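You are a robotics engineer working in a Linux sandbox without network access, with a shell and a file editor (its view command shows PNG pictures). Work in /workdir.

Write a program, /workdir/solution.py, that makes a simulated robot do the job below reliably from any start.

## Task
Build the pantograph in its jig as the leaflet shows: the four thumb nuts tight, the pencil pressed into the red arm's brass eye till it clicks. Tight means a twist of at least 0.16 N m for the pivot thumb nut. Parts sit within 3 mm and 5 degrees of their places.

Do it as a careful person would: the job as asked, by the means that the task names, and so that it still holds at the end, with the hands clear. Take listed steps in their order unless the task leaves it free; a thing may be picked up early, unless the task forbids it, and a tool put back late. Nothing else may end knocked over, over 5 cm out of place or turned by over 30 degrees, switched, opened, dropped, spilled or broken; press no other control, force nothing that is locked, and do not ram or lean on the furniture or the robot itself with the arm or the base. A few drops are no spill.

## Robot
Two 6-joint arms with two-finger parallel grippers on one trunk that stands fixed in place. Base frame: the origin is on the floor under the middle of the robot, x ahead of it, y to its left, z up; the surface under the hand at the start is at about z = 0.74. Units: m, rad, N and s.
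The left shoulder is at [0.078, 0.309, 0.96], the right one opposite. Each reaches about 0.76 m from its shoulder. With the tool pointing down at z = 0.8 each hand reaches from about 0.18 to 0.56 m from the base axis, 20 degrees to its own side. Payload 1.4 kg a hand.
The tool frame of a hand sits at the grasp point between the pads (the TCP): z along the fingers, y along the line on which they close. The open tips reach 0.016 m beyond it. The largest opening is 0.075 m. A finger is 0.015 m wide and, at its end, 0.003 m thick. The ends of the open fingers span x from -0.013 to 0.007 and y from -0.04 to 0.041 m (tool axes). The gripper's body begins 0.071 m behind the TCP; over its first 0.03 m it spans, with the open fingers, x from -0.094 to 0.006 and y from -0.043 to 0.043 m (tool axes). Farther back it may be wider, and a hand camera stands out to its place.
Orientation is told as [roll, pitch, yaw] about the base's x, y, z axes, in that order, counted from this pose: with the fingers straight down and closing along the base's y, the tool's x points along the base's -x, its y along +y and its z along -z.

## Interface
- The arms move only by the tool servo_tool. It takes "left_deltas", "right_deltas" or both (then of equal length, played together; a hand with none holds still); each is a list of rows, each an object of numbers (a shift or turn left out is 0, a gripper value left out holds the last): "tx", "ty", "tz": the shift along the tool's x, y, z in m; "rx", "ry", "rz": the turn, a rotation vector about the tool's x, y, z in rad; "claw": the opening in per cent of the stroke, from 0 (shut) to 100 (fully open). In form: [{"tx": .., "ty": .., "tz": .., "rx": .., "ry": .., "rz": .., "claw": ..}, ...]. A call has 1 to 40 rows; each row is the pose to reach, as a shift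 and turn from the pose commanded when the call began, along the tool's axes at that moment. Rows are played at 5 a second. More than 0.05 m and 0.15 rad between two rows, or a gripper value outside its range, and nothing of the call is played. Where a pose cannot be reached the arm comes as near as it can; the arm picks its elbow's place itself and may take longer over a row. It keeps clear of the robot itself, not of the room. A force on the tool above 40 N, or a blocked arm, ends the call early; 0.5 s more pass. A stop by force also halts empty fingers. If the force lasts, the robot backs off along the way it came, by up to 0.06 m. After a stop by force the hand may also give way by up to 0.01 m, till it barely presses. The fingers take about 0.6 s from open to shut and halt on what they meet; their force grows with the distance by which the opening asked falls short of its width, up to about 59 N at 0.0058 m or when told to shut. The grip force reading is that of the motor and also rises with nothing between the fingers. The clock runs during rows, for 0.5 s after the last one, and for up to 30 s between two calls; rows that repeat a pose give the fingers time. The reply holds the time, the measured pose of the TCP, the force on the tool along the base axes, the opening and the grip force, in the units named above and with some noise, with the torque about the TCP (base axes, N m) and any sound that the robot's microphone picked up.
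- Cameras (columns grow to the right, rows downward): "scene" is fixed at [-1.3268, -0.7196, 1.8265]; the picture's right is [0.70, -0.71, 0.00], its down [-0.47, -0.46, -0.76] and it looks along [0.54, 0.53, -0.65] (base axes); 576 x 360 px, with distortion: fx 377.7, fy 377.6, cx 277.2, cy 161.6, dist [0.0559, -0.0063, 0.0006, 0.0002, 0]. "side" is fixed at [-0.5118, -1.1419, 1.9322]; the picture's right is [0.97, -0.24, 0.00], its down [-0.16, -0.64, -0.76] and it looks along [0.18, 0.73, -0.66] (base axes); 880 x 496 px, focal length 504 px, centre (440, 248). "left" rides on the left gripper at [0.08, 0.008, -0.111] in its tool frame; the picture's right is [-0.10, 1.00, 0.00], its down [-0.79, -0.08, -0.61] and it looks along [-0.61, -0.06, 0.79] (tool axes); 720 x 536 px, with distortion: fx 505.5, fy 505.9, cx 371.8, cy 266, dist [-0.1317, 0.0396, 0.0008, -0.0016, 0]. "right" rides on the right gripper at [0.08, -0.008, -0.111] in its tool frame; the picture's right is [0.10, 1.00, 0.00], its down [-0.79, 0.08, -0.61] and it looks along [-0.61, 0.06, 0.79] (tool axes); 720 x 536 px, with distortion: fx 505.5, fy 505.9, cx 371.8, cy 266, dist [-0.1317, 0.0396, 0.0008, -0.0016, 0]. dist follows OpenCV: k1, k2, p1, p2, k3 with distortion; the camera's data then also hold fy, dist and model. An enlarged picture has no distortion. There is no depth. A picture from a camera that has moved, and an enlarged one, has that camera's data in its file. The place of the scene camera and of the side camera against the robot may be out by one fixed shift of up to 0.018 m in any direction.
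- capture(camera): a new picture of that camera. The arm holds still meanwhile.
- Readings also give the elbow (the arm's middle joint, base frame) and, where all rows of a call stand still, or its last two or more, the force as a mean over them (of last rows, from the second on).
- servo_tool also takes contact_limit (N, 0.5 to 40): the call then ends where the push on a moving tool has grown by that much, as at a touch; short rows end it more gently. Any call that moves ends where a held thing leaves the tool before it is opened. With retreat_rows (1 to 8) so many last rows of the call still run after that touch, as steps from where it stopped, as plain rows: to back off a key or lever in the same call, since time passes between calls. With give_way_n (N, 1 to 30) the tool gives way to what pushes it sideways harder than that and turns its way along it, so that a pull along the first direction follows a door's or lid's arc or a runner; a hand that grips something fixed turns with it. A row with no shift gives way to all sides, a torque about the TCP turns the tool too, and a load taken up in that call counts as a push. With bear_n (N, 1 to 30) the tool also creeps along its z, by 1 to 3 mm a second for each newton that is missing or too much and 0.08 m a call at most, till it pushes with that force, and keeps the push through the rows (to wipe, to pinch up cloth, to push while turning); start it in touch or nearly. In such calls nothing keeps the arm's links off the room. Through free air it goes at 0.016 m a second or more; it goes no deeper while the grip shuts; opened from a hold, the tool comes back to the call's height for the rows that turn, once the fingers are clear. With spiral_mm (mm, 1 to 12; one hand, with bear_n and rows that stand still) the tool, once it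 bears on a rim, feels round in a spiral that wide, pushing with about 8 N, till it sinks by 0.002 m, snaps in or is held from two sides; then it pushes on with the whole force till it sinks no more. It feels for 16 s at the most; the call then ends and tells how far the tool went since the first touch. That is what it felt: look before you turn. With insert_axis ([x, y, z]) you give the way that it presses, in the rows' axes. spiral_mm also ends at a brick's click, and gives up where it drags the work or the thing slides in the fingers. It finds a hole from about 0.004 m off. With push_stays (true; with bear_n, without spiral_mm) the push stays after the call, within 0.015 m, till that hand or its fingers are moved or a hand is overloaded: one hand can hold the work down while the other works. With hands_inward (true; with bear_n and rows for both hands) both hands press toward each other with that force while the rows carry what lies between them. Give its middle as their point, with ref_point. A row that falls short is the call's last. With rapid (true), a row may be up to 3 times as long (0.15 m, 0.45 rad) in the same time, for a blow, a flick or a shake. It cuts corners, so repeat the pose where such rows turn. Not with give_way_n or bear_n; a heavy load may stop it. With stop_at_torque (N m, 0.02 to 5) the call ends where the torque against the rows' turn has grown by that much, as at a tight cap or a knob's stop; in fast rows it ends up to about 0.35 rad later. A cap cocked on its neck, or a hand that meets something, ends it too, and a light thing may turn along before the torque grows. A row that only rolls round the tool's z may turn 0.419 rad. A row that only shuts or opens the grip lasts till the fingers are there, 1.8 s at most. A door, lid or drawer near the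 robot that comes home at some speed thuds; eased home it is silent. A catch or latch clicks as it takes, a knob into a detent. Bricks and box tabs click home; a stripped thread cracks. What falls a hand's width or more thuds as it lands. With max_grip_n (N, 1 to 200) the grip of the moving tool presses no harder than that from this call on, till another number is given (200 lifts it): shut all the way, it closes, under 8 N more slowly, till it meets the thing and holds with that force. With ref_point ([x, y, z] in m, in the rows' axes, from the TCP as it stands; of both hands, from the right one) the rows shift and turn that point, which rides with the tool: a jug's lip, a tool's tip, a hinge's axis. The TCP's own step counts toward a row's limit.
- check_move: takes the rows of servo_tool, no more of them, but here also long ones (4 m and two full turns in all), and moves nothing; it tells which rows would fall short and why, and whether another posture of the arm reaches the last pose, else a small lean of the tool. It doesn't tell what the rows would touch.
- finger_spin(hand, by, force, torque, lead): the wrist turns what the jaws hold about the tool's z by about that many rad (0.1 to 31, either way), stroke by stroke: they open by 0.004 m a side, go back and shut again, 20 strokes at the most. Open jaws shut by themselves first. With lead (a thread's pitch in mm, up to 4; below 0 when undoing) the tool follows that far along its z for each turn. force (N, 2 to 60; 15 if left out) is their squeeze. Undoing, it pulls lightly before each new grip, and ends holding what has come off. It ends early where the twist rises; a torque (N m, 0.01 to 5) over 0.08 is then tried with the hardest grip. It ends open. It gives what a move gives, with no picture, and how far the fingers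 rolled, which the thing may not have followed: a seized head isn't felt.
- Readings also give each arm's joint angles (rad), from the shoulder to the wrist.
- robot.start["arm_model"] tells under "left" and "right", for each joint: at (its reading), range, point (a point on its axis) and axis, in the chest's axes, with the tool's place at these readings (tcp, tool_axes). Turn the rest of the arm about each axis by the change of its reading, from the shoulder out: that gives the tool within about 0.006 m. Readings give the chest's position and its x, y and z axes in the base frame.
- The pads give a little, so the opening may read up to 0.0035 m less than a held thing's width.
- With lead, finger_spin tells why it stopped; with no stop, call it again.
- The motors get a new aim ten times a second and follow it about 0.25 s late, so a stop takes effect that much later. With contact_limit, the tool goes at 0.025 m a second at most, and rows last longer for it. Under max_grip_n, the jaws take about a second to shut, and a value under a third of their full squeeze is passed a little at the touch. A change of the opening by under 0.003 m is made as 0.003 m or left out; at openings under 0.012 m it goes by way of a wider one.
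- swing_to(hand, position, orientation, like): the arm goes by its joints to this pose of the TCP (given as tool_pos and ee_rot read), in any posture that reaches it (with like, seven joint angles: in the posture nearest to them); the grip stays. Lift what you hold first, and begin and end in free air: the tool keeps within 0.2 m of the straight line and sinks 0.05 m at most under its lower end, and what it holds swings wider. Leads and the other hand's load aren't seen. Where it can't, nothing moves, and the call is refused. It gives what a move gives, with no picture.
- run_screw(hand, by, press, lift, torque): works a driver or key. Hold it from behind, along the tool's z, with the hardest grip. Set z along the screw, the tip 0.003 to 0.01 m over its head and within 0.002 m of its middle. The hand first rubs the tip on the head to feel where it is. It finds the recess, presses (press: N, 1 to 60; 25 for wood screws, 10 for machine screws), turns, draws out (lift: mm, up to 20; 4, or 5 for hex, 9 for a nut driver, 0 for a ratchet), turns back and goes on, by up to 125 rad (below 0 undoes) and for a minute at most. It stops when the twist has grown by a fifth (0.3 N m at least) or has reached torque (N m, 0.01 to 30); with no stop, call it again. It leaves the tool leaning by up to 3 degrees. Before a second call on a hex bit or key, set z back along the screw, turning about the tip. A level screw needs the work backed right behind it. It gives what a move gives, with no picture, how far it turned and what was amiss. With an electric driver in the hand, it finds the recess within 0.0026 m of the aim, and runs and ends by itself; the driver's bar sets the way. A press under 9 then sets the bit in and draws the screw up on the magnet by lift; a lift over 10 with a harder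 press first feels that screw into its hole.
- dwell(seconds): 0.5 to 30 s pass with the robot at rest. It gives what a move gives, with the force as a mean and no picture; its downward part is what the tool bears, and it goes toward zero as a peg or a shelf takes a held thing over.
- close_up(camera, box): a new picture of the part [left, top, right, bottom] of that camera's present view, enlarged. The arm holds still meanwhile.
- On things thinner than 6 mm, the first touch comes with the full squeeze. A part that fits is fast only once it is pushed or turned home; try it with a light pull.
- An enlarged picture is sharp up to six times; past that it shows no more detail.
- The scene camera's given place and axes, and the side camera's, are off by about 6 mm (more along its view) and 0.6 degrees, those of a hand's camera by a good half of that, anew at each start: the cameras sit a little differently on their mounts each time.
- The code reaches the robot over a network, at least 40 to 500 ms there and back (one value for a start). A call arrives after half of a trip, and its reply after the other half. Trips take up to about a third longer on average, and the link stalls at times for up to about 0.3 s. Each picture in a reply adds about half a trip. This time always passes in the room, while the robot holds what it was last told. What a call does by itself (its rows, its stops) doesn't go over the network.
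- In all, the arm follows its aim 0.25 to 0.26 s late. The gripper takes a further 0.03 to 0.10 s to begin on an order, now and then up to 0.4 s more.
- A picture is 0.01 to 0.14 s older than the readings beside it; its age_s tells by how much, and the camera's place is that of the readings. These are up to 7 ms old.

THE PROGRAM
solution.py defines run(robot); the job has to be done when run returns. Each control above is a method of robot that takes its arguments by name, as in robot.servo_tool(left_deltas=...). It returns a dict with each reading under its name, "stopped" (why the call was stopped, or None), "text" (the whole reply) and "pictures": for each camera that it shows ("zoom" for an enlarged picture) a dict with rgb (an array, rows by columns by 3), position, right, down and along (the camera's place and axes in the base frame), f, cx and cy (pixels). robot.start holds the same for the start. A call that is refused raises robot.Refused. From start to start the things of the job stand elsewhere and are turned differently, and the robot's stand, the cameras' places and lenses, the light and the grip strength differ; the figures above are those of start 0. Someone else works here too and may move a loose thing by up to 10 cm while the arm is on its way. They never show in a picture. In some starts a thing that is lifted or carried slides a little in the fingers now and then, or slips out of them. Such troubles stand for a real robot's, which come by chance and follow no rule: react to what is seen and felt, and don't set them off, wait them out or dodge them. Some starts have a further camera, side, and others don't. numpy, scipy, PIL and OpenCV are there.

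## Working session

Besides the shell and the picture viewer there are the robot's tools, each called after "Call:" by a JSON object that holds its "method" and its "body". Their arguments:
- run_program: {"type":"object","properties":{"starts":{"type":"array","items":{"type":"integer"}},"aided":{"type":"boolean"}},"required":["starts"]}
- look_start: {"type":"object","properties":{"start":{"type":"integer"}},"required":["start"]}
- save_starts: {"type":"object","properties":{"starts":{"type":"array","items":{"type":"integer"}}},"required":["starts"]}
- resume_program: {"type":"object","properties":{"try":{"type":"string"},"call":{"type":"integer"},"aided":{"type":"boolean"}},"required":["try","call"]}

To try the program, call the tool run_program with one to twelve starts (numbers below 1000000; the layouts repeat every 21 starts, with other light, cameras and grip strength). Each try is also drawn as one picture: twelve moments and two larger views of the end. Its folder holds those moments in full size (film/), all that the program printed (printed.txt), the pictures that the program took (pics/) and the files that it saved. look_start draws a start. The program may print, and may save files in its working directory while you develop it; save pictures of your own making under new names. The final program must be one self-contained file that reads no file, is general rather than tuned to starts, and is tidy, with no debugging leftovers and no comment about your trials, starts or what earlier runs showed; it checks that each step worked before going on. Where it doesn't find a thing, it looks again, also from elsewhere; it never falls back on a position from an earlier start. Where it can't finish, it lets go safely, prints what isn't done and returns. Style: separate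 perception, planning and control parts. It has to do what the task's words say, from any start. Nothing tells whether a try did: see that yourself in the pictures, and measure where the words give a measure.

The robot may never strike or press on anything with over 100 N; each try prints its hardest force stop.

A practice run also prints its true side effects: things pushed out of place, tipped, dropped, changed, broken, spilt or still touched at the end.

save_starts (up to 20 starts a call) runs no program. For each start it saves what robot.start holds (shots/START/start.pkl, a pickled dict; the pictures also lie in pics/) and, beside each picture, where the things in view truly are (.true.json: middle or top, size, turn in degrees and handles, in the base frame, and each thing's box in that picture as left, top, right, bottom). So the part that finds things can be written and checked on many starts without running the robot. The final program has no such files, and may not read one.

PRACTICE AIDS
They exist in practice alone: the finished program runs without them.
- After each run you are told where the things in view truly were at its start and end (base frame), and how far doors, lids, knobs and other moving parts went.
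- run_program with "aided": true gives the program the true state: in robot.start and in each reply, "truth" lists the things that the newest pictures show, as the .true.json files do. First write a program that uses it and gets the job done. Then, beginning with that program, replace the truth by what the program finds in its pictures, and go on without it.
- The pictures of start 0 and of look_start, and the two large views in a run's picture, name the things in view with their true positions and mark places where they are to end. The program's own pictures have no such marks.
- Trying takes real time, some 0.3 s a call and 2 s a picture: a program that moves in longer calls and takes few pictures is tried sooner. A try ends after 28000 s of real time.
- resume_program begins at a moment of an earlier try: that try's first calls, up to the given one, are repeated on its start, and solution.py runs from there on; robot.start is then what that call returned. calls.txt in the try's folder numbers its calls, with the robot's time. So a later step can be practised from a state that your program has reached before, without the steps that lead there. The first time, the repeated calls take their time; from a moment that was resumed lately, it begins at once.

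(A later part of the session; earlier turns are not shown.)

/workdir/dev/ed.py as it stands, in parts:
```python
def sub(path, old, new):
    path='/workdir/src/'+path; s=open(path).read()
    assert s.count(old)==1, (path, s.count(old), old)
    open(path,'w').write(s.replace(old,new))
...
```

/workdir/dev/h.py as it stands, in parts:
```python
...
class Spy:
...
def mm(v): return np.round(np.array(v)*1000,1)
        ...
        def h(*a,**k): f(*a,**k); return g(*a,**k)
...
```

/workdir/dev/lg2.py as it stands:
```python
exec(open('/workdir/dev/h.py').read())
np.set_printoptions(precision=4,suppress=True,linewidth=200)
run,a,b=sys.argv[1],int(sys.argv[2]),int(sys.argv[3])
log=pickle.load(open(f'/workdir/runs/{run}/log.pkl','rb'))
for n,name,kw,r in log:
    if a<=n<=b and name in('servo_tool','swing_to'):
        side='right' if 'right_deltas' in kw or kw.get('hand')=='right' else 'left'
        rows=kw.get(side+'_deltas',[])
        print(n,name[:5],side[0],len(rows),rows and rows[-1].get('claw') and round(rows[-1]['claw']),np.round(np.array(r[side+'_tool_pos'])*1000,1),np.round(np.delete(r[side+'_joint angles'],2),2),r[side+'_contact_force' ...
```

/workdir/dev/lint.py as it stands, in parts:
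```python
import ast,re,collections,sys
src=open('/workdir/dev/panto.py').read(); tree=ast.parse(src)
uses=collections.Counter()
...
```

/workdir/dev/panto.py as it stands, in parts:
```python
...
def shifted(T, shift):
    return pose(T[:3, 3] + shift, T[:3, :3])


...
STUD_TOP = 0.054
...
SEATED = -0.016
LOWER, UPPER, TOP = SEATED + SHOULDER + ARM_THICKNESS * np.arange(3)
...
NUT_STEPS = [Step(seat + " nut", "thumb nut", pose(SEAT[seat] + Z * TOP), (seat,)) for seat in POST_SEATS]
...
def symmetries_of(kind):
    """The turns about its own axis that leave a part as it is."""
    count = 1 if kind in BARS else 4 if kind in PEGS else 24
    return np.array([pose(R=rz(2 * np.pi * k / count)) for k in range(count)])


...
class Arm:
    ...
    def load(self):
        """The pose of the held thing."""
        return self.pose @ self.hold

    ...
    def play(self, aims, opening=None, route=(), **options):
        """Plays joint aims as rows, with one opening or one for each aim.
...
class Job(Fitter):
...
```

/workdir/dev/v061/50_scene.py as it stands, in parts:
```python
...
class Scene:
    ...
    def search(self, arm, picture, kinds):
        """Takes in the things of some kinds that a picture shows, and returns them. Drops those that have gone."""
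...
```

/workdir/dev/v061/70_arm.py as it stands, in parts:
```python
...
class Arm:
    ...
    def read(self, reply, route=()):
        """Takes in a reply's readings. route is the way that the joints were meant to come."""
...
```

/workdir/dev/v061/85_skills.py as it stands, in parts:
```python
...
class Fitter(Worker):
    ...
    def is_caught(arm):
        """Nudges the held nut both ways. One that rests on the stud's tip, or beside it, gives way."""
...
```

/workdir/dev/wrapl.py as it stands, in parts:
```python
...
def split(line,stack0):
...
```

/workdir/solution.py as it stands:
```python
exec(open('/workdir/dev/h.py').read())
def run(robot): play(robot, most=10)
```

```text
                                                                                                                                                                                                                                                                                                                                                                                                                                                                                                                                                                                                                                                                                                                                                                                                                                                                                                                                                                                                                                                                                                                                                                                                                                                                                                                                                                                                                                                                                                                                                                                                                                                                                                                                                                     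                                                                                                                                                                                                                                                                                                                                                                                                                                                                                                                                                                                                                                                                                                                                                                                                     RESULT 1543s {} undone []

start 224: the program ran to its end; ended at 2220 s after 1116 calls; force stops 0; side effects: none; picture: runs/062_start224/film.png
truly, at the start (base frame, m): pivot post middle [0.571, -0.171, 0.749], turned -6.0 degrees; tracer post middle [0.449, -0.206, 0.749], turned -156.0 degrees; pivot post middle [0.649, -0.06, 0.767], turned 32.0 degrees; pivot post middle [0.466, -0.302, 0.767], turned 149.0 degrees; anchor block middle [0.647, -0.35, 0.763], turned -44.0 degrees; anchor arm middle [0.456, 0.368, 0.759], turned 155.0 degrees; link arm middle [0.473, 0.404, 0.759], turned 155.0 degrees; pencil arm middle [0.49, 0.441, 0.759], turned 155.0 degrees; link arm middle [0.507, 0.477, 0.759], turned 155.0 degrees; pivot thumb nut middle [0.402, -0.309, 0.747], turned 32.0 degrees; pivot thumb nut middle [0.322, -0.177, 0.747], turned -136.0 degrees; pivot thumb nut middle [0.465, -0.178, 0.747], turned -89.0 degrees; pivot thumb nut middle [0.444, -0.361, 0.747],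 turned -55.0 degrees; pantograph pencil middle [0.574, -0.37, 0.783], turned -71.0 degrees; arm rest middle [0.481, 0.422, 0.748], turned -115.0 degrees; brass thumb nut middle [0.405, 0.66, 0.747], turned -90.0 degrees
truly, at the end (base frame, m): pivot post middle [0.5, 0.17, 0.771], turned -2.0 degrees; tracer post middle [0.393, 0.08, 0.771], turned -2.0 degrees; pivot post middle [0.5, -0.01, 0.771], turned -2.0 degrees; pivot post middle [0.607, 0.08, 0.771], turned 179.0 degrees; anchor block middle [0.393, 0.26, 0.767], turned 90.0 degrees; anchor arm middle [0.5, 0.17, 0.777], turned 140.0 degrees; link arm middle [0.447, 0.035, 0.777], turned 140.0 degrees; pencil arm middle [0.5, -0.011, 0.783], turned -140.0 degrees; link arm middle [0.446, 0.125, 0.783], turned -140.0 degrees; pivot thumb nut middle [0.393, 0.08, 0.793], turned 56.0 degrees; pivot thumb nut middle [0.607, 0.08, 0.793], turned -128.0 degrees; pivot thumb nut middle [0.5, -0.01, 0.793], turned -118.0 degrees; pivot thumb nut middle [0.5, 0.17, 0.793], turned -72.0 degrees; pantograph pencil middle [0.393, -0.101, 0.786], turned -30.0 degrees; arm rest middle [0.481, 0.422, 0.748], turned -115.0 degrees; brass thumb nut middle [0.405, 0.66, 0.747], turned -90.0 degrees
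                                                                                                                                                                                                                                                                                                                                                                                                                                                                                                                                                                                                                                                                                                                                                                                                                                                                                                                                                                                                                                                                                                                                                                                                                                                                                                                                                                                                                                                                                                                                                                                                                                                                                                                                                                                                                                                                                                                                                                                                                                                                                                                                                                                                                                                                                                                                                                                                                                                                                                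                                                    RESULT 2220s {'left': 2, 'anchor': 1} undone []

start 225: the program ran to its end; ended at 1596 s after 808 calls; force stops 0; side effects: none; picture: runs/062_start225/film.png
truly, at the start (base frame, m): pivot post middle [0.594, -0.315, 0.767], turned -171.0 degrees; tracer post middle [0.508, -0.157, 0.749], turned -19.0 degrees; pivot post middle [0.518, -0.123, 0.767], turned 115.0 degrees; pivot post middle [0.43, -0.225, 0.767], turned 42.0 degrees; anchor block middle [0.376, 0.023, 0.763], turned -146.0 degrees; anchor arm middle [0.492, 0.425, 0.759], turned -158.0 degrees; link arm middle [0.478, 0.462, 0.759], turned -158.0 degrees; pencil arm middle [0.463, 0.499, 0.759], turned -158.0 degrees; link arm middle [0.448, 0.536, 0.759], turned -158.0 degrees; pivot thumb nut middle [0.625, -0.121, 0.747], turned -177.0 degrees; pivot thumb nut middle [0.389, -0.141, 0.747], turned -46.0 degrees; pivot thumb nut middle [0.382, -0.32, 0.747], turned -51.0 degrees; pivot thumb nut middle [0.473, -0.164, 0.747], turned -112.0 degrees; pantograph pencil middle [0.495, -0.265, 0.783], turned -55.0 degrees; arm rest middle [0.47, 0.48, 0.748], turned -68.0 degrees; pencil stand middle [0.495, -0.265, 0.762], turned -55.0 degrees
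truly, at the end (base frame, m): pivot post middle [0.55, 0.04, 0.771], turned 179.0 degrees; tracer post middle [0.443, 0.13, 0.771], turned -2.0 degrees; pivot post middle [0.657, 0.13, 0.771], turned 178.0 degrees; pivot post middle [0.55, 0.22, 0.771], turned 89.0 degrees; anchor block middle [0.443, 0.31, 0.767], turned -90.0 degrees; anchor arm middle [0.55, 0.22, 0.777], turned 140.0 degrees; link arm middle [0.497, 0.085, 0.777], turned 140.0 degrees; pencil arm middle [0.55, 0.039, 0.783], turned -140.0 degrees; link arm middle [0.497, 0.175, 0.783], turned -140.0 degrees; pivot thumb nut middle [0.443, 0.13, 0.793], turned -175.0 degrees; pivot thumb nut middle [0.657, 0.13, 0.793], turned -51.0 degrees; pivot thumb nut middle [0.55, 0.04, 0.793], turned -66.0 degrees; pivot thumb nut middle [0.55, 0.22, 0.793], turned -99.0 degrees; pantograph pencil middle [0.443, -0.051, 0.786], turned -30.0 degrees; arm rest middle [0.47, 0.48, 0.748], turned -68.0 degrees; pencil stand middle [0.494, -0.264, 0.762], turned -56.0 degrees
                                                                                                                                                                                                                                                                                                                                                                                                                                                                                                                                                                                                                                                                                                                                                                                                                                                                                                                                                                                                                                                                                                                                                                                                                                                                                                                                                                                                   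                                                                                                                                                                                                                                                                                                                                                                                                                                                                                                                                                                                                                                                                                                                                                                                                                                                                                                                                                                                                                                                                                                                                                                       RESULT 1596s {} undone []
```

```bash
cd /workdir; cp dev/panto.py solution.py; grep -a -n -E "^[a-z]+( [a-z]+)?: |CRASH" runs/062_start*/printed.txt | cut -c1-190; ls -ld --time-style=full-iso runs/061_* runs/062_* | awk '{print $7,$9}'; uptime; ps aux --sort=-%cpu | head -5
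```

```text
runs/062_start212/printed.txt:171:right nut: the nut is not seen on its stud
runs/062_start213/printed.txt:97:lower link: the link arm does not sit in its place
runs/062_start214/printed.txt:51:tracer: the tracer post is not where it was
runs/062_start214/printed.txt:161:right nut: the right arm was stopped: stopped in row 8 (right hand): the force on the tool passed its limit at 40 N (the readings are from after the stop); 
runs/062_start215/printed.txt:15:far: the pivot post does not sit in its place
runs/062_start215/printed.txt:52:anchor: the right arm was stopped: stopped in row 6 (right hand): the held thing left the tool; the commanded pose is now the measured one
runs/062_start216/printed.txt:18:left: the pivot post does not go into its socket
runs/062_start216/printed.txt:60:anchor: the anchor block is not where it was
runs/062_start216/printed.txt:106:anchor: the anchor block cannot be brought to its place
runs/062_start216/printed.txt:168:anchor: the anchor block cannot be brought to its place
runs/062_start216/printed.txt:217:anchor: the anchor block cannot be brought to its place
runs/062_start216/printed.txt:260:anchor: the fingers closed to 0.0000 m on the anchor block
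runs/062_start216/printed.txt:428:far joint: the left arm was stopped: stopped in row 9 (left hand): the arm was blocked (hand on something outside); the commanded pose is now the measured o
runs/062_start216/printed.txt:434:far joint: the left arm was stopped: stopped in row 9 (left hand): the arm was blocked (hand on something outside); the commanded pose is now the measured o
runs/062_start217/printed.txt:176:tracer nut: the nut is not seen on its stud
runs/062_start217/printed.txt:189:tracer nut: no thumb nut is found
runs/062_start217/printed.txt:202:tracer nut: no thumb nut is found
runs/062_start217/printed.txt:217:tracer nut: no thumb nut is found
runs/062_start217/printed.txt:232:tracer nut: no thumb nut is found
runs/062_start217/printed.txt:245:tracer nut: no thumb nut is found
runs/062_start217/printed.txt:261:tracer nut: no thumb nut is found
runs/062_start217/printed.txt:283:tracer nut: no thumb nut is found
runs/062_start217/printed.txt:294:tracer nut: no thumb nut is found
runs/062_start217/printed.txt:303:tracer nut: no thumb nut is found
runs/062_start219/printed.txt:168:tracer nut: the thumb nut is not where it was
runs/062_start220/printed.txt:56:tracer: the tracer post is not where it was
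runs/062_start220/printed.txt:64:tracer: the tracer post is not where it was
runs/062_start224/printed.txt:17:left: the right arm was stopped: stopped in row 14 (right hand): the held thing left the tool; the commanded pose is now the measured one
runs/062_start224/printed.txt:43:left: the pivot post does not go into its socket
runs/062_start224/printed.txt:76:anchor: the anchor block does not go into its socket
11:08:31.834781331 runs/061_start200
11:06:25.854776018 runs/061_start201
12:28:39.590984114 runs/062_start212
12:30:42.690989306 runs/062_start213
12:28:32.834983829 runs/062_start214
12:21:51.954966921 runs/062_start215
13:30:32.891140735 runs/062_start216
13:09:57.303088620 runs/062_start217
12:23:53.214972035 runs/062_start218
12:17:48.526956654 runs/062_start219
12:21:43.446966562 runs/062_start220
12:13:20.910945366 runs/062_start223
12:39:29.991011547 runs/062_start224
12:16:24.574953113 runs/062_start225
 13:32:53 up 22:04,  0 users,  load average: 0.14, 0.10, 0.05
USER       PID %CPU %MEM    VSZ   RSS TTY      STAT START   TIME COMMAND
root         1  0.4  0.4  68924 16808 ?        S<Ll Dec27   6:00 /process_api --firecracker-init --addr 0.0.0.0:2024 --max-ws-buffer-size 32768 --block-local-connections --log-vsock-port 5002 --control-vsock-port 5001 --listen-vsock-port 2024 --tcp-readiness-only --auth-required
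root     18237  0.1  0.0      0     0 ?        I    13:23   0:00 [kdamond.0]
root     18120  0.0  0.0      0     0 ?        R    12:10   0:02 [kworker/1:1-events]
```

```bash
cd /workdir; cmp solution.py runs/061_start200/solution.py && echo same-as-061; sed -n 152,190p runs/062_start217/printed.txt | cut -c1-230; echo ------; sed -n 418,446p runs/062_start216/printed.txt | cut -c1-230; echo -----; sed -n 150,175p runs/062_start214/printed.txt | cut -c1-260; cat dev/mo.py
```

```text
same-as-061
[604 1211s]   nudge True from z 30.8 [1.9 0.2 0.9] [-6.8, -4.7, 0.3]
[608 1215s]   seated thumb nut 0.85 74 [-0.6 -0.1  7. ]
[608 1215s]  strokes ('right', array([  0., 120., -52.]))
[613 1229s]   nofix
[669 1399s]   twists 0.04 0.10 0.08 0.06 0.05 0.07 0.04 0.06 0.06 0.08 0.06 0.09 -0.22!11/15 -0.27!0/15 -0.34!0/15
[671 1399s]   seated thumb nut 0.84 75 [ 0.4 -0.5  1.2]
[ck 671 call 671 t=1399]
[671 1399s] STEP tracer nut
[673 1406s]   nofix
[673 1406s]  pick thumb nut 0.76 right final 2.7 0.026  [ 634 -426  759] L26 y-30 -> [347 -29 805] L28 y48 
[676 1410s]   nofix
[677 1410s]   measure thumb nut 0.93 80 [-0.2 -1.2 -1.1] [ 638.  -430.   738.9] yaw -0 tilt 1.6
[686 1425s]   hold 0.89 82 [-0.1  0.3  1.9] [ 0.  -0.6 -0. ] 0.0247
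[689 1427s]   hold 0.9 82 [-0.4  0.3  2.3] [ 0.1 -0.5 -0.1] 0.0247
[692 1432s]   work [ 1.2  0.8 37.1] tilt 0.2 [-1.6, -2.1, 6.6] 
[693 1435s]   work [ 1.5  1.6 37.1] tilt 1.1 [-3.5, -3.8, 7.6] 
[694 1437s]   work [-0.5 -1.5 34.4] tilt 0.9 [3.3, 3.5, -1.1] 
[697 1443s]   work [-0.8 -1.6 37. ] tilt 0.7 [-2.8, -3.2, 5.5] 
[697 1443s]   nudge True from z 34.4 [ 2.7  0.7 -2.7] [-2.8, -3.8, 0.7]
[699 1446s]   note heard: thud
[701 1446s]   seated thumb nut 0.33 77 [-0.3  0.3 13.8]
[704 1450s]   seated thumb nut 0.27 75 [ 0.7 -0.2  0.6]
[707 1453s]   seated thumb nut 0.37 75 [-0.2  0.2  5.8]
[707 1453s] seek [350.  -27.4 740. ]
tracer nut: the nut is not seen on its stud
[715 1467s] REGROUP [('right', None, 0.0746)]
[ck 715 call 715 t=1467]
[715 1467s] STEP tracer nut
[715 1467s] seek [ 638.5 -428.9  749.2]
[717 1472s]   nofix
[719 1476s]   nofix
[721 1480s]   nofix
[723 1486s]   nofix
[723 1486s] seek [350.8 -25.7 786. ]
[731 1503s] survey
[765 1593s]   nofix
[773 1615s]   nofix
tracer nut: no thumb nut is found
[789 1654s] REGROUP [('left', None, 0.075)]
------
[1523 3953s]   leaning left [107.   90.   40.1] [-5.0, 1.1, 12.4]
[1524 3955s]   work [  -0.2 -179.1  -15.2] tilt 0.1 [1.2, 0.4, 6.2] 
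[1525 3957s]   work [  -0.7 -179.1  -15. ] tilt 0.0 [-4.3, -1.2, 13.1] 
[1526 3959s]   work [  -0.6 -179.2  -15.4] tilt 0.0 [-0.3, 0.2, 13.5] 
[1527 3961s]   note heard: snap
[1527 3961s]   work [  -0.7 -179.3  -16.3] tilt 0.0 [-0.8, -1.2, 17.0] heard: snap
[1528 3962s]   work [   0.6 -178.8  -15.8] tilt 0.2 [0.3, 0.1, 3.4] 
[ck 1531 call 1531 t=3968]
[1531 3968s] STEP far joint
[1531 3968s]  press [214.5  -0.   41.8]
far joint: the left arm was stopped: stopped in row 9 (left hand): the arm was blocked (hand on something outside); the commanded pose is now the measured one
[1538 3982s] REGROUP [('left', None, 0.0)]
[ck 1539 call 1539 t=3989]
[1539 3989s] STEP far joint
[1539 3989s]  press [214.5  -0.   41.8]
[1541 3991s]   nofix
far joint: the left arm was stopped: stopped in row 9 (left hand): the arm was blocked (hand on something outside); the commanded pose is now the measured one
[1544 3997s] REGROUP [('left', None, 0.0)]
[ck 1545 call 1545 t=4000]
[1545 4000s] STEP left joint
[1545 4000s]  press [107.2  90.   40.3]
[1549 4008s]   leaning left [108.3  90.8  41. ] [-2.0, 0.1, 9.8]
[1552 4010s]   seated thumb nut 0.84 75 [ 0.1  0.2 -0.2]
[ck 1552 call 1552 t=4010]
[1552 4010s] STEP right joint
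[1552 4010s]  press [107.2 -90.   40.3]
[1556 4018s]   leaning left [105.7 -90.3  39.9] [-4.9, 2.2, 10.6]
[1558 4020s]   seated thumb nut 0.72 81 [-0.4  0.2 -0. ]
[ck 1558 call 1558 t=4020]
-----
[659 1251s]  pick thumb nut 0.77 right final 2.6 0.026  [ 450 -480  759] L20 y-75 -> [ 550 -118  805] L20 y15 
[662 1256s]   nofix
[663 1256s]   measure thumb nut 0.91 35 [-0.9 -0.1 -0.1] [ 450.2 -483.6  739.9] yaw 0 tilt 1.5
[671 1267s]   hold 0.88 79 [1.3 0.1 3.3] [ 0.   0.1 -0. ] 0.0244
[674 1269s]   hold 0.91 79 [1.  0.2 3.9] [ 0. -0. -0.] 0.0244
[679 1275s]   work [108.4 -89.7  31.3] tilt 0.6 [-1.5, -0.5, 2.8] 
[682 1280s]   work [108.8 -89.8  30.9] tilt 0.6 [-6.1, -2.5, 3.4] 
[682 1280s]   nudge True from z 31.3 [1.9 0.4 0.5] [-7.6, -3.5, 1.4]
[686 1283s]   seated thumb nut 0.83 75 [-0.3  0.3  6.4]
[686 1283s]  strokes ('right', array([ 28.,  95., -54.]))
[753 1467s]   twists 0.05 0.08 0.07 0.07 0.09 0.06 0.09 0.06 0.08 0.02 0.10 0.06 0.09 0.08 -0.23!11/13 -0.26!0/13
right nut: the right arm was stopped: stopped in row 8 (right hand): the force on the tool passed its limit at 40 N (the readings are from after the stop); the commanded pose is now the measured one
[753 1467s] REGROUP [('right', None, 0.046)]
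[ck 754 call 754 t=1470]
[754 1470s] STEP right nut
[756 1470s]   seated thumb nut 0.76 79 [-0.8 -0.1  0.9]
[756 1470s]  strokes ('right', array([ 28.,  74., -52.]))
[774 1506s]   twists -0.29!0/11 -0.31!0/11 -0.35!0/11
[776 1506s]   seated thumb nut 0.8 77 [-0.2  0.2  0.1]
[ck 776 call 776 t=1506]
[776 1506s] STEP tracer nut
[778 1511s]   nofix
[779 1511s]  pick thumb nut 0.8 right final 4.7 0.026  [ 734 -451  758] L53 y1 -> [443 -29 803] L54 y30 
[782 1517s]   nofix
[782 1517s]   measure thumb nut 0.97 37 [ 2.   0.9 -0.5] [ 740.9 -450.4  739.5] yaw 1 tilt 0.4
[791 1532s]   hold 0.88 37 [ 3.6  0.2 -0.1] [ 0.  -2.9 -0. ] 0.0241
import cv2,numpy as np,sys,glob
# mo.py cols width run:n[,n..] ...
cols,w=int(sys.argv[1]),int(sys.argv[2]); ims=[]
for a in sys.argv[3:]:
    run,ns=a.split(':')
    if '_' not in run: run=sorted(glob.glob(f'/workdir/runs/*_start{run}'))[-1].split('/')[-1]
    for n in ns.split(','):
        f=glob.glob(f'/workdir/runs/{run}/o/{int(n):04d}_*.jpg')[0]
        im=cv2.imread(f); im=cv2.resize(im,(w,w*536//720),interpolation=cv2.INTER_AREA); cv2.putText(im,f'{run[4:]} {n}',(5,20),0,0.6,(255,0,255),2); ims.append(im)
while len(ims)%cols: ims.append(ims[0]*0)
cv2.imwrite('/workdir/m1.png',np.vstack([np.hstack(ims[i:i+cols]) for i in range(0,len(ims),cols)]))
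```

View /workdir/runs/062_start217/film.png

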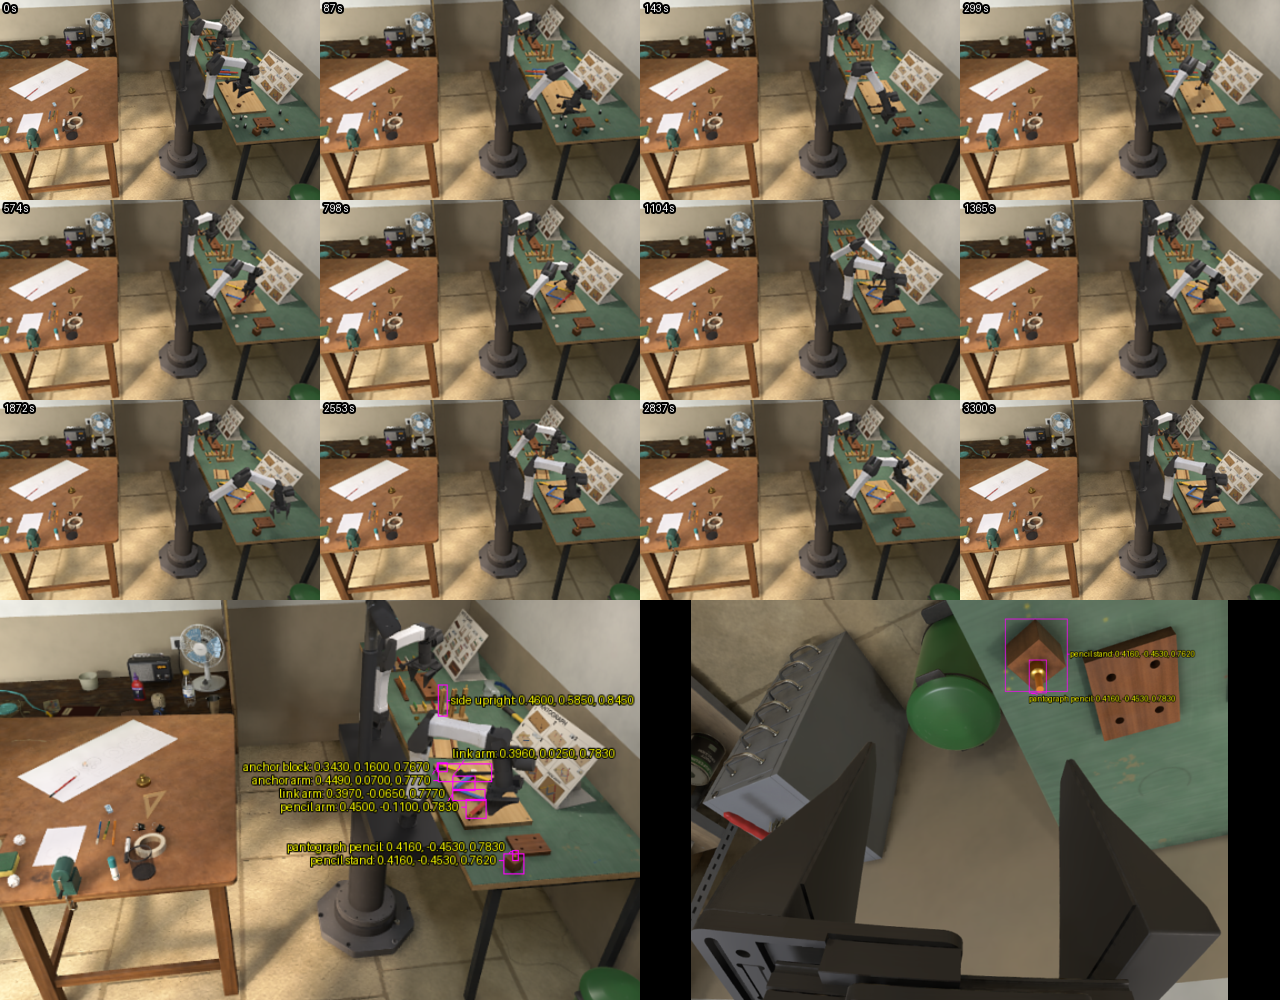

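```bash
cd /workdir; cat > dev/nz.py <<'E'
import glob,re
rows=[]
for f in sorted(glob.glob('/workdir/runs/0[456]*_start*/printed.txt')):
    L=open(f,errors='replace').read().split('\n')
    for i,l in enumerate(L):
        if 'nudge True' in l and ' work [' in L[i-1]:
            z=float(L[i-1].split('work [')[1].split(']')[0].split()[2])
            z0=float(re.search(r'from z ([-\d.]+)',l).group(1))
            j=i-1; first=None; n=0
            while j>0 and 'STEP' not in L[j] and ' pick ' not in L[j]:
                if ' work [' in L[j]: first=float(L[j].split('work [')[1].split(']')[0].split()[2])
                n+='nudge' in L[j]; j-=1
            hold=next(L[k] for k in range(i,0,-1) if '  hold ' in L[k]).split('hold')[1].strip()[:32]
            out='?'; seat=''
            for m in L[i+1:i+14]:
                if 'seated' in m and not seat: seat=m.split('nut')[1].strip()
                if 'strokes' in m: out='ok'; break
                if re.match(r'^[a-z]+ nut: ',m): out='BAD '+m.split(': ')[1][:40]; break
            rows.append((z,z0,first,n,out,f.split('/')[3],hold,seat))
rows.sort(reverse=True)
print(len(rows), 'bad', sum(r[4]!='ok' for r in rows))
for r in rows[:24]: print(r)
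print('other bad:')
for r in rows[24:]:
    if r[4]!='ok': print(r)
import numpy as np
z=np.array([r[0] for r in rows if r[4]=='ok']); print(np.percentile(z,[0,5,50,90,95,99,100]))
E
python dev/nz.py; python dev/lg2.py 062_start216 1532 1545 | cut -c1-220; sed -n 446,470p runs/062_start216/printed.txt | cut -c1-200 | grep -v '^ *$'; grep -n "^SEATED\|^STUD_TOP\|^TOP\|^NUT_HEIGHT\|^JIG_THICK\|^SHOULDER" src/*.py
```

```text
144 bad 9
(39.9, 38.3, 38.1, 0, 'BAD the nut is not on its stud', '058_start95', '0.76 87 [0.4 0.  1.3] [-0.  -0.8', '0.82 82 [-0.3  0.6 15. ]')
(39.3, 38.7, 38.7, 0, '?', '051_start91', '0.87 75 [-2.8  0.1  0.7] [0.  0.', '')
(38.6, 38.3, 38.7, 1, '?', '051_start91', '0.83 75 [-3.2  0.2  1.3] [0.  0.', '')
(38.4, 36.1, 38.2, 0, 'BAD the nut is not seen on its stud', '062_start212', '0.85 87 [1.6 0.1 2.1] [ 0.3 -0.3', '0.33 81 [ 0.8 -1.   0.2]')
(37.8, 37.4, 37.1, 6, '?', '051_start91', '0.87 74 [-2.3  0.2  1.4] [-0.7 -', '')
(37.2, 36.6, 38.7, 4, '?', '051_start91', '0.76 75 [-3.4  0.3  1.8] [-0.1 -', '')
(37.1, 37.8, 37.8, 0, 'ok', '051_start87', '0.88 84 [0.8 0.3 1.2] [-0.1  0.1', '0.92 79 [0.1 0.4 5.5]')
(37.0, 34.4, 37.1, 0, 'BAD the nut is not seen on its stud', '062_start217', '0.9 82 [-0.4  0.3  2.3] [ 0.1 -0', '0.33 77 [-0.3  0.3 13.8]')
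(36.7, 36.9, 43.0, 1, 'BAD the nut is not on its stud', '058_start95', '0.88 74 [-0.2  0.4  5.4] [-0.2  ', '0.74 74 [-0.4  0.5 14.4]')
(33.1, 35.6, 36.6, 1, 'ok', '051_start93', '0.88 74 [-1.6  0.6  1.8] [-0.  -', '0.88 74 [ 0.1 -0.2  6.1]')
(33.1, 33.3, 33.3, 0, 'ok', '051_start85', '0.95 37 [ 4.1  0.2 -0.3] [-0.1 -', '0.9 83 [-0.1 -0.1  5.7]')
(33.1, 32.3, 32.3, 0, 'ok', '051_start85', '0.82 85 [-2.5  0.2  0. ] [-0.2 -', '0.74 81 [-0.2 -0.3  6.1]')
(33.1, 32.0, 37.6, 1, 'ok', '051_start90', '0.88 37 [ 1.8 -0.1  0.6] [ 0.  -', '0.86 85 [-0.4  0.1  6.3]')
(32.9, 32.8, 32.8, 0, 'ok', '051_start93', '0.83 82 [-2.   0.3 -0.3] [ 0.  -', '0.88 77 [-0.3 -0.2  6.4]')
(32.8, 32.5, 32.5, 0, 'ok', '051_start93', '0.87 79 [0.8 0.5 1. ] [-0.  -0.7', '0.89 74 [-0.4 -0.3  6.4]')
(32.6, 32.5, 32.5, 0, 'ok', '051_start92', '0.97 37 [6.1 0.3 0.5] [-0.2 -2.3', '0.89 83 [-0.4 -0.3  6.2]')
(32.6, 31.6, 37.8, 1, 'ok', '051_start87', '0.87 84 [0.8 0.2 1. ] [-0.3  0. ', '0.92 79 [0.1 0.4 5.5]')
(32.3, 32.1, 32.1, 0, 'ok', '051_start91', '0.84 83 [-1.9  0.1  1.3] [-0.  -', '0.77 79 [-0.3 -0.4  6. ]')
(32.2, 32.5, 32.5, 0, 'ok', '058_start107', '0.73 87 [1.8 0.1 1.5] [ 0.2 -1.8', '0.94 83 [-0.2  0.2  6.2]')
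(32.2, 31.6, 31.6, 0, 'ok', '051_start85', '0.89 82 [-0.5  0.4  2. ] [ 0.1 -', '0.86 79 [-0.   0.1  5.8]')
(32.1, 32.3, 32.3, 0, 'ok', '062_start225', '0.88 86 [-2.8 -0.1 -0.5] [-0.  -', '0.88 82 [-0.2 -0.4  5.8]')
(32.1, 32.2, 32.2, 0, 'ok', '062_start225', '0.87 85 [-1.2  0.2 -0.8] [ 0.  -', '0.82 81 [-0.1 -0.1  6.2]')
(32.0, 32.1, 32.1, 0, 'ok', '058_start99', '0.75 87 [-1.2 -0.1 -0.8] [ 0.1 -', '0.86 82 [-0.6 -0.3  6.3]')
(32.0, 32.1, 32.1, 0, 'ok', '051_start91', '0.9 82 [-1.   0.3  1.6] [ 0.5 -0', '0.88 76 [ 0.1 -0.2  5.8]')
other bad:
(30.5, 35.5, 37.1, 5, '?', '051_start91', '0.85 74 [-2.2  0.2  1.2] [-0.6 -', '')
[28.2  28.94 30.8  32.06 32.66 33.1  37.1 ]
1532 servo r 17 None [ 291.2 -458.5 1046.1] [-0.6  -0.    1.55  1.34  1.57  0.01] [2.1, -0.8, 2.0] 0.0203 
1533 servo l 9 0.0 [650.4  33.9 856.3] [0.39 1.03 0.98 0.26 1.44 0.01] [-3.5, 2.5, 0.9] 0.0 
1535 servo l 5 None [652.2  35.5 825.3] [0.39 1.06 1.06 0.13 1.45 0.  ] [0.6, 0.2, 1.0] 0.0 
1536 servo l 1 None [653.3  33.9 827.7] [0.39 1.06 1.06 0.12 1.44 0.  ] [0.4, 0.2, -0.6] 0.0 
1537 servo l 9 None [649.6  35.5 814.1] [0.39 1.08 1.07 0.12 1.44 0.  ] [-1.9, -0.1, 2.3] 0.0 stopped in row 9 (left hand): the arm was blocked (hand on something outside); the command
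1538 swing l 0 [] [650.1  35.9 814.8] [0.39 1.08 1.06 0.12 1.44 0.  ] [-3.6, 1.9, 1.1] 0.0 
1539 servo l 8 16 [644.9  37.3 843.1] [0.39 1.03 1.02 0.25 1.44 0.  ] [0.3, -0.9, -3.9] 0.0023 
1540 servo l 7 0.0 [649.8  31.6 856.2] [0.45 0.99 1.1  0.13 1.73 0.22] [4.8, -2.1, -1.0] 0.0 
1542 servo l 6 None [654.1  33.9 823.6] [0.45 1.04 1.15 0.   1.73 0.22] [0.0, -0.2, 1.6] 0.0 
1543 servo l 9 None [651.6  33.6 813.6] [0.45 1.06 1.15 0.   1.73 0.22] [-3.3, 1.6, 2.7] 0.0 stopped in row 9 (left hand): the arm was blocked (hand on something outside); the command
1544 swing l 0 [] [652.1  33.3 814.7] [0.45 1.06 1.15 0.   1.73 0.22] [-1.3, 1.2, 0.8] 0.0 
1545 servo l 8 16 [651.8  32.4 860.4] [0.45 0.98 1.1  0.12 1.73 0.22] [-0.4, -0.4, -1.8] 0.0121 
[ck 1558 call 1558 t=4020]
[1558 4020s] STEP tracer joint
[1558 4020s]  press [ 0.  -0.  40.5]
[1562 4028s]   leaning left [-0.1 -0.2 41.9] [-1.1, 0.2, 10.4]
[1565 4030s]   seated thumb nut 0.87 75 [-0.3  0.2  0.1]
[ck 1565 call 1565 t=4030]
[1565 4030s] STEP far joint
[1565 4030s]  press [214.5  -0.   41.8]
[1571 4040s]   leaning left [213.9   1.2  39.1] [-4.1, 2.0, 9.8]
[1573 4042s]   seated thumb nut 0.78 84 [-0.4  0.4  0. ]
src/20_things.py:7:JIG_THICKNESS = 0.02
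src/20_things.py:21:SHOULDER = 0.030
src/20_things.py:22:STUD_TOP = 0.054
src/20_things.py:24:NUT_HEIGHT = 0.014
src/20_things.py:76:SEATED = -0.016
src/70_arm.py:13:SHOULDER_JOINT = np.eye(6)[1]
src/90_job.py:6:SEATED_WITHIN = 0.002
```

```bash
cd /workdir; grep -a -n -E "STEP .*nut|nudge|^[a-z]+ nut: |seated thumb|strokes" runs/051_start91/printed.txt | cut -c1-150 | head -70; echo; grep -a -n -B3 -A8 "nudge True from z 35.5" runs/051_start91/printed.txt | cut -c1-150; for v in dev/v0*; do echo $v; grep -n -A2 "is_caught(arm)" $v/85_skills.py | head -4; done; grep -a -n -B4 -A9 "nudge True from z 37.8" runs/051_start87/printed.txt | cut -c1-140; grep -n "^TOP" src/*.py; grep -n -i "nut" src/20_things.py
```

```text
109:[338 609s] STEP far nut
116:[362 650s]   nudge True from z 32.1 [2.6 0.  0.5] [-8.2, -4.2, 1.9]
117:[366 653s]   seated thumb nut 0.77 79 [-0.3 -0.4  6. ]
118:[366 653s]  strokes ('right', array([ 46.,  95., -32.]))
120:[452 871s]   seated thumb nut 0.77 83 [-0.   0.2 -0. ]
122:[452 871s] STEP left nut
130:[478 915s]   nudge True from z 31.6 [2.4 0.3 0.9] [-5.5, -5.6, 1.7]
131:[482 918s]   seated thumb nut 0.84 75 [-0.1 -0.3  5.3]
132:[482 918s]  strokes ('left', array([   0.,   54., -117.]))
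135:[553 1116s]   seated thumb nut 0.77 75 [-1.  -0.8  0.5]
137:[553 1116s] STEP right nut
146:[577 1153s]   nudge False from z 37.1 [11.8 -1.3  2.5] [-5.9, -3.4, -0.2]
150:[589 1167s]   nudge False from z 37.0 [12.  -1.7  2. ] [-5.0, -2.8, -0.5]
153:[598 1178s]   nudge False from z 35.9 [11.9 -1.4  1.8] [-5.4, -3.3, -0.1]
156:[609 1191s]   nudge False from z 35.3 [12.3 -1.2  2.8] [-5.2, -3.4, -0.5]
159:[621 1206s]   nudge False from z 36.0 [12.2 -1.3  1.4] [-5.2, -3.8, -0.8]
164:[630 1219s]   nudge True from z 35.5 [ 0.8  1.1 -1.9] [-6.6, -3.3, -1.1]
169:[646 1238s]   nudge True from z 37.4 [1.1 0.1 1.1] [-7.1, -4.4, -0.4]
172:[661 1255s]   nudge False from z 41.4 [10.4 -0.9  2.5] [-5.3, -3.0, 0.9]
175:[676 1272s]   nudge False from z 41.3 [ 8.1 -0.6  2.2] [-5.2, -3.7, -0.3]
178:[691 1288s]   nudge False from z 41.1 [ 9.2 -0.9  2.4] [-5.9, -3.1, 0.0]
182:[699 1299s]   nudge False from z 41.3 [12.1 -0.5  1.4] [-6.4, -3.5, 0.1]
185:[714 1316s]   nudge False from z 40.6 [9.  0.  2.1] [-5.2, -3.0, 0.0]
188:[726 1330s]   nudge False from z 41.0 [10.8 -1.4  2.7] [-6.0, -3.0, 0.1]
191:[741 1347s]   nudge False from z 40.6 [10.1 -0.8  2.5] [-5.6, -2.0, 0.5]
192:right nut: the nut does not go over its stud
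197:[749 1360s] STEP right nut
205:[773 1397s]   nudge True from z 38.7 [ 2.1 -0.2  1.4] [-7.1, -3.0, 0.2]
209:[783 1411s]   nudge True from z 38.3 [2.  0.  0.9] [-5.5, -2.5, 0.3]
212:[795 1425s]   nudge False from z 42.0 [12.   0.4  2.2] [-6.4, -3.0, -0.3]
215:[810 1442s]   nudge False from z 41.0 [9.8 0.4 2. ] [-4.9, -3.0, -0.4]
219:[818 1454s]   nudge True from z 36.6 [ 1.9 -0.2  1. ] [-7.3, -2.1, 0.1]
222:[828 1466s]   nudge False from z 41.7 [11.4  0.5  2.4] [-5.7, -1.7, 0.2]
225:[841 1481s]   nudge False from z 41.0 [10.5  0.6  1.6] [-6.3, -2.3, -0.1]
228:[856 1498s]   nudge False from z 41.0 [10.4  0.5  2.2] [-5.4, -2.6, -0.8]
231:[863 1508s]   nudge False from z 40.2 [9.7 0.4 2.3] [-5.5, -1.7, -0.1]
234:[878 1525s]   nudge False from z 40.3 [11.   0.2  3.1] [-6.0, -1.3, -0.2]
237:[891 1540s]   nudge False from z 40.5 [11.   0.3  2.1] [-5.7, -2.7, -0.5]
240:[902 1553s]   nudge False from z 40.8 [8.8 0.6 2.1] [-5.6, -2.1, -0.4]
243:[911 1564s]   nudge False from z 40.5 [10.4  0.4  1.1] [-5.8, -2.6, -0.4]
246:[926 1582s]   nudge False from z 40.5 [10.3  0.9  2. ] [-6.2, -2.2, 0.0]
247:right nut: the nut does not go over its stud
252:[934 1595s] STEP tracer nut
259:[961 1629s]   nudge True from z 35.0 [ 5.9 -0.7  1.5] [-4.1, -4.0, 0.5]
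260:[965 1632s]   seated thumb nut 0.87 75 [-0.5 -0.   7. ]
261:[965 1632s]  strokes ('right', array([  0., 138., -34.]))
264:[1028 1821s]   seated thumb nut 0.67 75 [-0.9 -1.5  5. ]
267:[1035 1833s]   seated thumb nut 0.84 69 [-0.1 -0.3  1.2]
269:[1035 1833s] STEP right nut
278:[1059 1868s]   nudge True from z 32.1 [1.4 0.  0.4] [-4.8, -3.3, 2.1]
279:[1063 1872s]   seated thumb nut 0.88 76 [ 0.1 -0.2  5.8]
280:[1063 1872s]  strokes ('right', array([ 20., 117., -54.]))
282:[1118 2046s]   seated thumb nut 0.76 75 [-0.5 -0.3  1.1]
304:[1162 2126s]   seated thumb nut 0.86 79 [-0.5  0.5  0.6]
309:[1170 2137s]   seated thumb nut 0.87 75 [-0.3 -0.2 -0. ]
314:[1177 2147s]   seated thumb nut 0.84 69 [-0.3 -0.4  0.6]
319:[1184 2157s]   seated thumb nut 0.83 69 [-0.2 -0.6  1.9]

161-[625 1209s]   hold 0.85 74 [-2.2  0.2  1.2] [-0.6 -0.7 -0. ] 0.0247
162-[628 1215s]   work [109.4 -90.4  35.5] tilt 0.2 [-1.2, -0.1, 3.5] 
163-[630 1219s]   work [108.  -90.5  30.5] tilt 0.2 [4.8, 3.0, 1.3] 
164:[630 1219s]   nudge True from z 35.5 [ 0.8  1.1 -1.9] [-6.6, -3.3, -1.1]
165-[633 1222s]   nofix
166-[634 1222s]   hold 0.87 74 [-2.3  0.2  1.4] [-0.7 -0.8 -0. ] 0.0245
167-[644 1234s]   work [109.7 -88.2  37.4] tilt 0.1 [-3.0, -2.6, 5.5] 
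168-[646 1238s]   work [109.5 -88.7  37.8] tilt 0.1 [4.4, 1.7, 1.9] 
169-[646 1238s]   nudge True from z 37.4 [1.1 0.1 1.1] [-7.1, -4.4, -0.4]
170-[650 1241s]   hold 0.87 74 [-2.4  0.2  1.5] [-0.9 -0.6 -0. ] 0.0245
171-[660 1253s]   work [104.8 -91.9  41.4] tilt 0.1 [-3.0, -2.0, 7.0] 
172-[661 1255s]   nudge False from z 41.4 [10.4 -0.9  2.5] [-5.3, -3.0, 0.9]
dev/v043
dev/v055
85:            if self.is_caught(arm):
86-                return
87-            arm.rise(0.022, 0.004)
--
dev/v058
87:            if self.is_caught(arm):
88-                return
89-            arm.rise(0.022, 0.004)
--
dev/v061
87:            if self.is_caught(arm):
88-                return
89-            arm.rise(0.022, 0.004)
--
210-[896 1509s]   hold 0.83 84 [0.9 0.2 0.9] [-0.1  0.2  0.1] 0.0245
211-[899 1510s]   hold 0.88 84 [0.8 0.3 1.2] [-0.1  0.1  0.1] 0.0245
212-[908 1519s]   work [-0.4 -0.5 37.8] tilt 0.7 [-1.8, -3.0, 5.0] 
213-[910 1523s]   work [ 0.   0.  37.1] tilt 0.6 [2.2, 3.5, 0.2] 
214:[910 1523s]   nudge True from z 37.8 [ 4.9 -0.1  0.8] [-4.3, -3.5, 1.2]
215-[914 1526s]   hold 0.87 84 [0.8 0.2 1. ] [-0.3  0.   0.1] 0.0245
216-[917 1530s]   work [ 0.7  0.3 31.6] tilt 0.7 [-0.9, -1.0, 3.6] 
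217-[919 1534s]   work [ 1.1  1.1 32.6] tilt 0.6 [2.6, 3.2, 1.3] 
218-[919 1534s]   nudge True from z 31.6 [ 2.8 -0.1  0.8] [-5.2, -4.7, 2.4]
219-[923 1537s]   seated thumb nut 0.92 79 [0.1 0.4 5.5]
220-[923 1537s]  strokes ('left', array([   0.,   52., -120.]))
221-[974 1712s]   twists 0.05 0.06 0.09 0.06 0.06 0.06 0.04 0.05 0.08 0.08 0.05 0.09 -0.33!11/15 -0.20!0/15 -0.10!0/15
222-[976 1712s]   seated thumb nut 0.81 74 [-0.6 -0.6  0.3]
223-[ck 976 call 976 t=1712]
24:NUT_HEIGHT = 0.014
25:NUT_WIDTH = 0.026
56:    "thumb nut": Shape(Round("white", 0.0045, NUT_HEIGHT, 0.0128, ends=(True, False)),
58:                       Mark(Z * NUT_HEIGHT, 0.01225), Mark(Z * NUT_HEIGHT, 0.0039),
90:NUT_STEPS = [Step(seat + " nut", "thumb nut", pose(SEAT[seat] + Z * TOP), (seat,)) for seat in POST_SEATS]
98:    NUT_STEPS,
100:    [Step(step.studs[0] + " joint", "joint", step.place, step.studs) for step in NUT_STEPS])grep: dev/v043/85_skills.py: No such file or directory
```

```bash
cd /workdir; python - <<'E'
import sys; sys.path.insert(0,'/workdir/dev')
from ed import *
sub('85_skills.py','''            if self.is_caught(arm):
                return
''','''            if self.is_caught(arm) and arm.load[2, 3] < entry[2, 3] - 0.003:
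                return
''')
E
python dev/build.py; python dev/lint.py 120; diff dev/v061/panto.txt dev/panto.py
python - <<'E'
exec(open('/workdir/dev/h.py').read())
n,job=pickle.load(open('/workdir/runs/062_start217/ck_671.pkl','rb'))
g=job.scene.jig@NUT_STEPS[0].place; e=shifted(g,Z*(SEATED+STUD_TOP-TOP))
print('entry over jig',mm(e[2,3]-job.scene.jig[2,3]),'jig z axis',job.scene.jig[:3,2],[s[2,2] for s in symmetries_of('thumb nut')])
E
cat > solution.py <<'E'
exec(open('/workdir/dev/h.py').read())
import datetime
def run(robot):
    step=Job.next_step
    Job.next_step=lambda s:None if datetime.datetime.utcnow().strftime('%H:%M')>'14:30' else step(s)
    play(robot,'/workdir/runs/062_start217/ck_671.pkl',most=2)
E
```

```text
unused []
3012 lines; >120: 0 >125: 0 >130: 0
2577c2577
<             if self.is_caught(arm):
---
>             if self.is_caught(arm) and arm.load[2, 3] < entry[2, 3] - 0.003:
entry over jig 38.0 jig z axis [0. 0. 1.] [np.float64(1.0), np.float64(1.0), np.float64(1.0), np.float64(1.0), np.float64(1.0), np.float64(1.0), np.float64(1.0), np.float64(1.0), np.float64(1.0), np.float64(1.0), np.float64(1.0), np.float64(1.0), np.float64(1.0), np.float64(1.0), np.float64(1.0), np.float64(1.0), np.float64(1.0), np.float64(1.0), np.float64(1.0), np.float64(1.0), np.float64(1.0), np.float64(1.0), np.float64(1.0), np.float64(1.0)]
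```

Call:
{"method": "resume_program", "body": {"try": "062_start217", "call": 671}}

```text
start 217: the program ran to its end; ended at 1409 s after 3 calls; force stops 0; side effects: none; picture: runs/063_start217/film.png
truly, at the start (base frame, m): pivot post middle [0.355, -0.393, 0.767], turned -41.0 degrees; tracer post middle [0.693, -0.36, 0.749], turned -59.0 degrees; pivot post middle [0.359, -0.301, 0.767], turned 150.0 degrees; pivot post middle [0.676, -0.271, 0.767], turned -115.0 degrees; anchor block middle [0.492, -0.446, 0.763], turned 133.0 degrees; anchor arm middle [0.39, 0.278, 0.759], turned 167.0 degrees; link arm middle [0.399, 0.317, 0.759], turned 167.0 degrees; pencil arm middle [0.408, 0.356, 0.759], turned 167.0 degrees; link arm middle [0.416, 0.395, 0.759], turned 167.0 degrees; pivot thumb nut middle [0.303, -0.37, 0.747], turned 109.0 degrees; pivot thumb nut middle [0.308, -0.282, 0.747], turned -30.0 degrees; pivot thumb nut middle [0.609, -0.439, 0.747], turned -117.0 degrees; pivot thumb nut middle [0.403, -0.278, 0.747], turned 173.0 degrees; pantograph pencil middle [0.416, -0.453, 0.783], turned -67.0 degrees; arm rest middle [0.403, 0.336, 0.748], turned -103.0 degrees; brass thumb nut middle [0.355, 0.56, 0.747], turned -90.0 degrees
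truly, at the end (base frame, m): pivot post middle [0.45, 0.07, 0.771], turned 88.0 degrees; tracer post middle [0.343, -0.02, 0.771], turned 90.0 degrees; pivot post middle [0.557, -0.02, 0.771], turned 180.0 degrees; pivot post middle [0.45, -0.11, 0.771], turned -92.0 degrees; anchor block middle [0.343, 0.16, 0.767], turned -90.0 degrees; anchor arm middle [0.449, 0.07, 0.777], turned 140.0 degrees; link arm middle [0.397, -0.065, 0.777], turned 140.0 degrees; pencil arm middle [0.45, -0.11, 0.783], turned -140.0 degrees; link arm middle [0.396, 0.025, 0.783], turned -140.0 degrees; pivot thumb nut middle [0.45, -0.11, 0.793], turned 122.0 degrees; pivot thumb nut middle [0.45, 0.07, 0.793], turned -93.0 degrees; pivot thumb nut middle [0.609, -0.439, 0.747], turned -117.0 degrees; pivot thumb nut middle [0.557, -0.02, 0.793], turned 154.0 degrees; pantograph pencil middle [0.416, -0.453, 0.783], turned -67.0 degrees; side upright middle [0.46, 0.585, 0.845], turned -90.0 degrees; pencil stand middle [0.416, -0.453, 0.762], turned -67.0 degrees
                                                                                                                                                                                                                                                                                                                                                                                                                                                                                                                                                                                                                                                                                                                                                                                                                                                                                                                                                                                                                                                                                                                                                                                                                                                                                                                                                                                     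                                                                                                                                                                                                                                                                                                                                                                                                                                                                                                                                                                                                                                                                                                                                                                                                                                                                                                                                                                                                                                                                                                     RESULT 1409s {} undone ['tracer nut', 'pencil', 'far joint', 'left joint', 'right joint', 'tracer joint']
```

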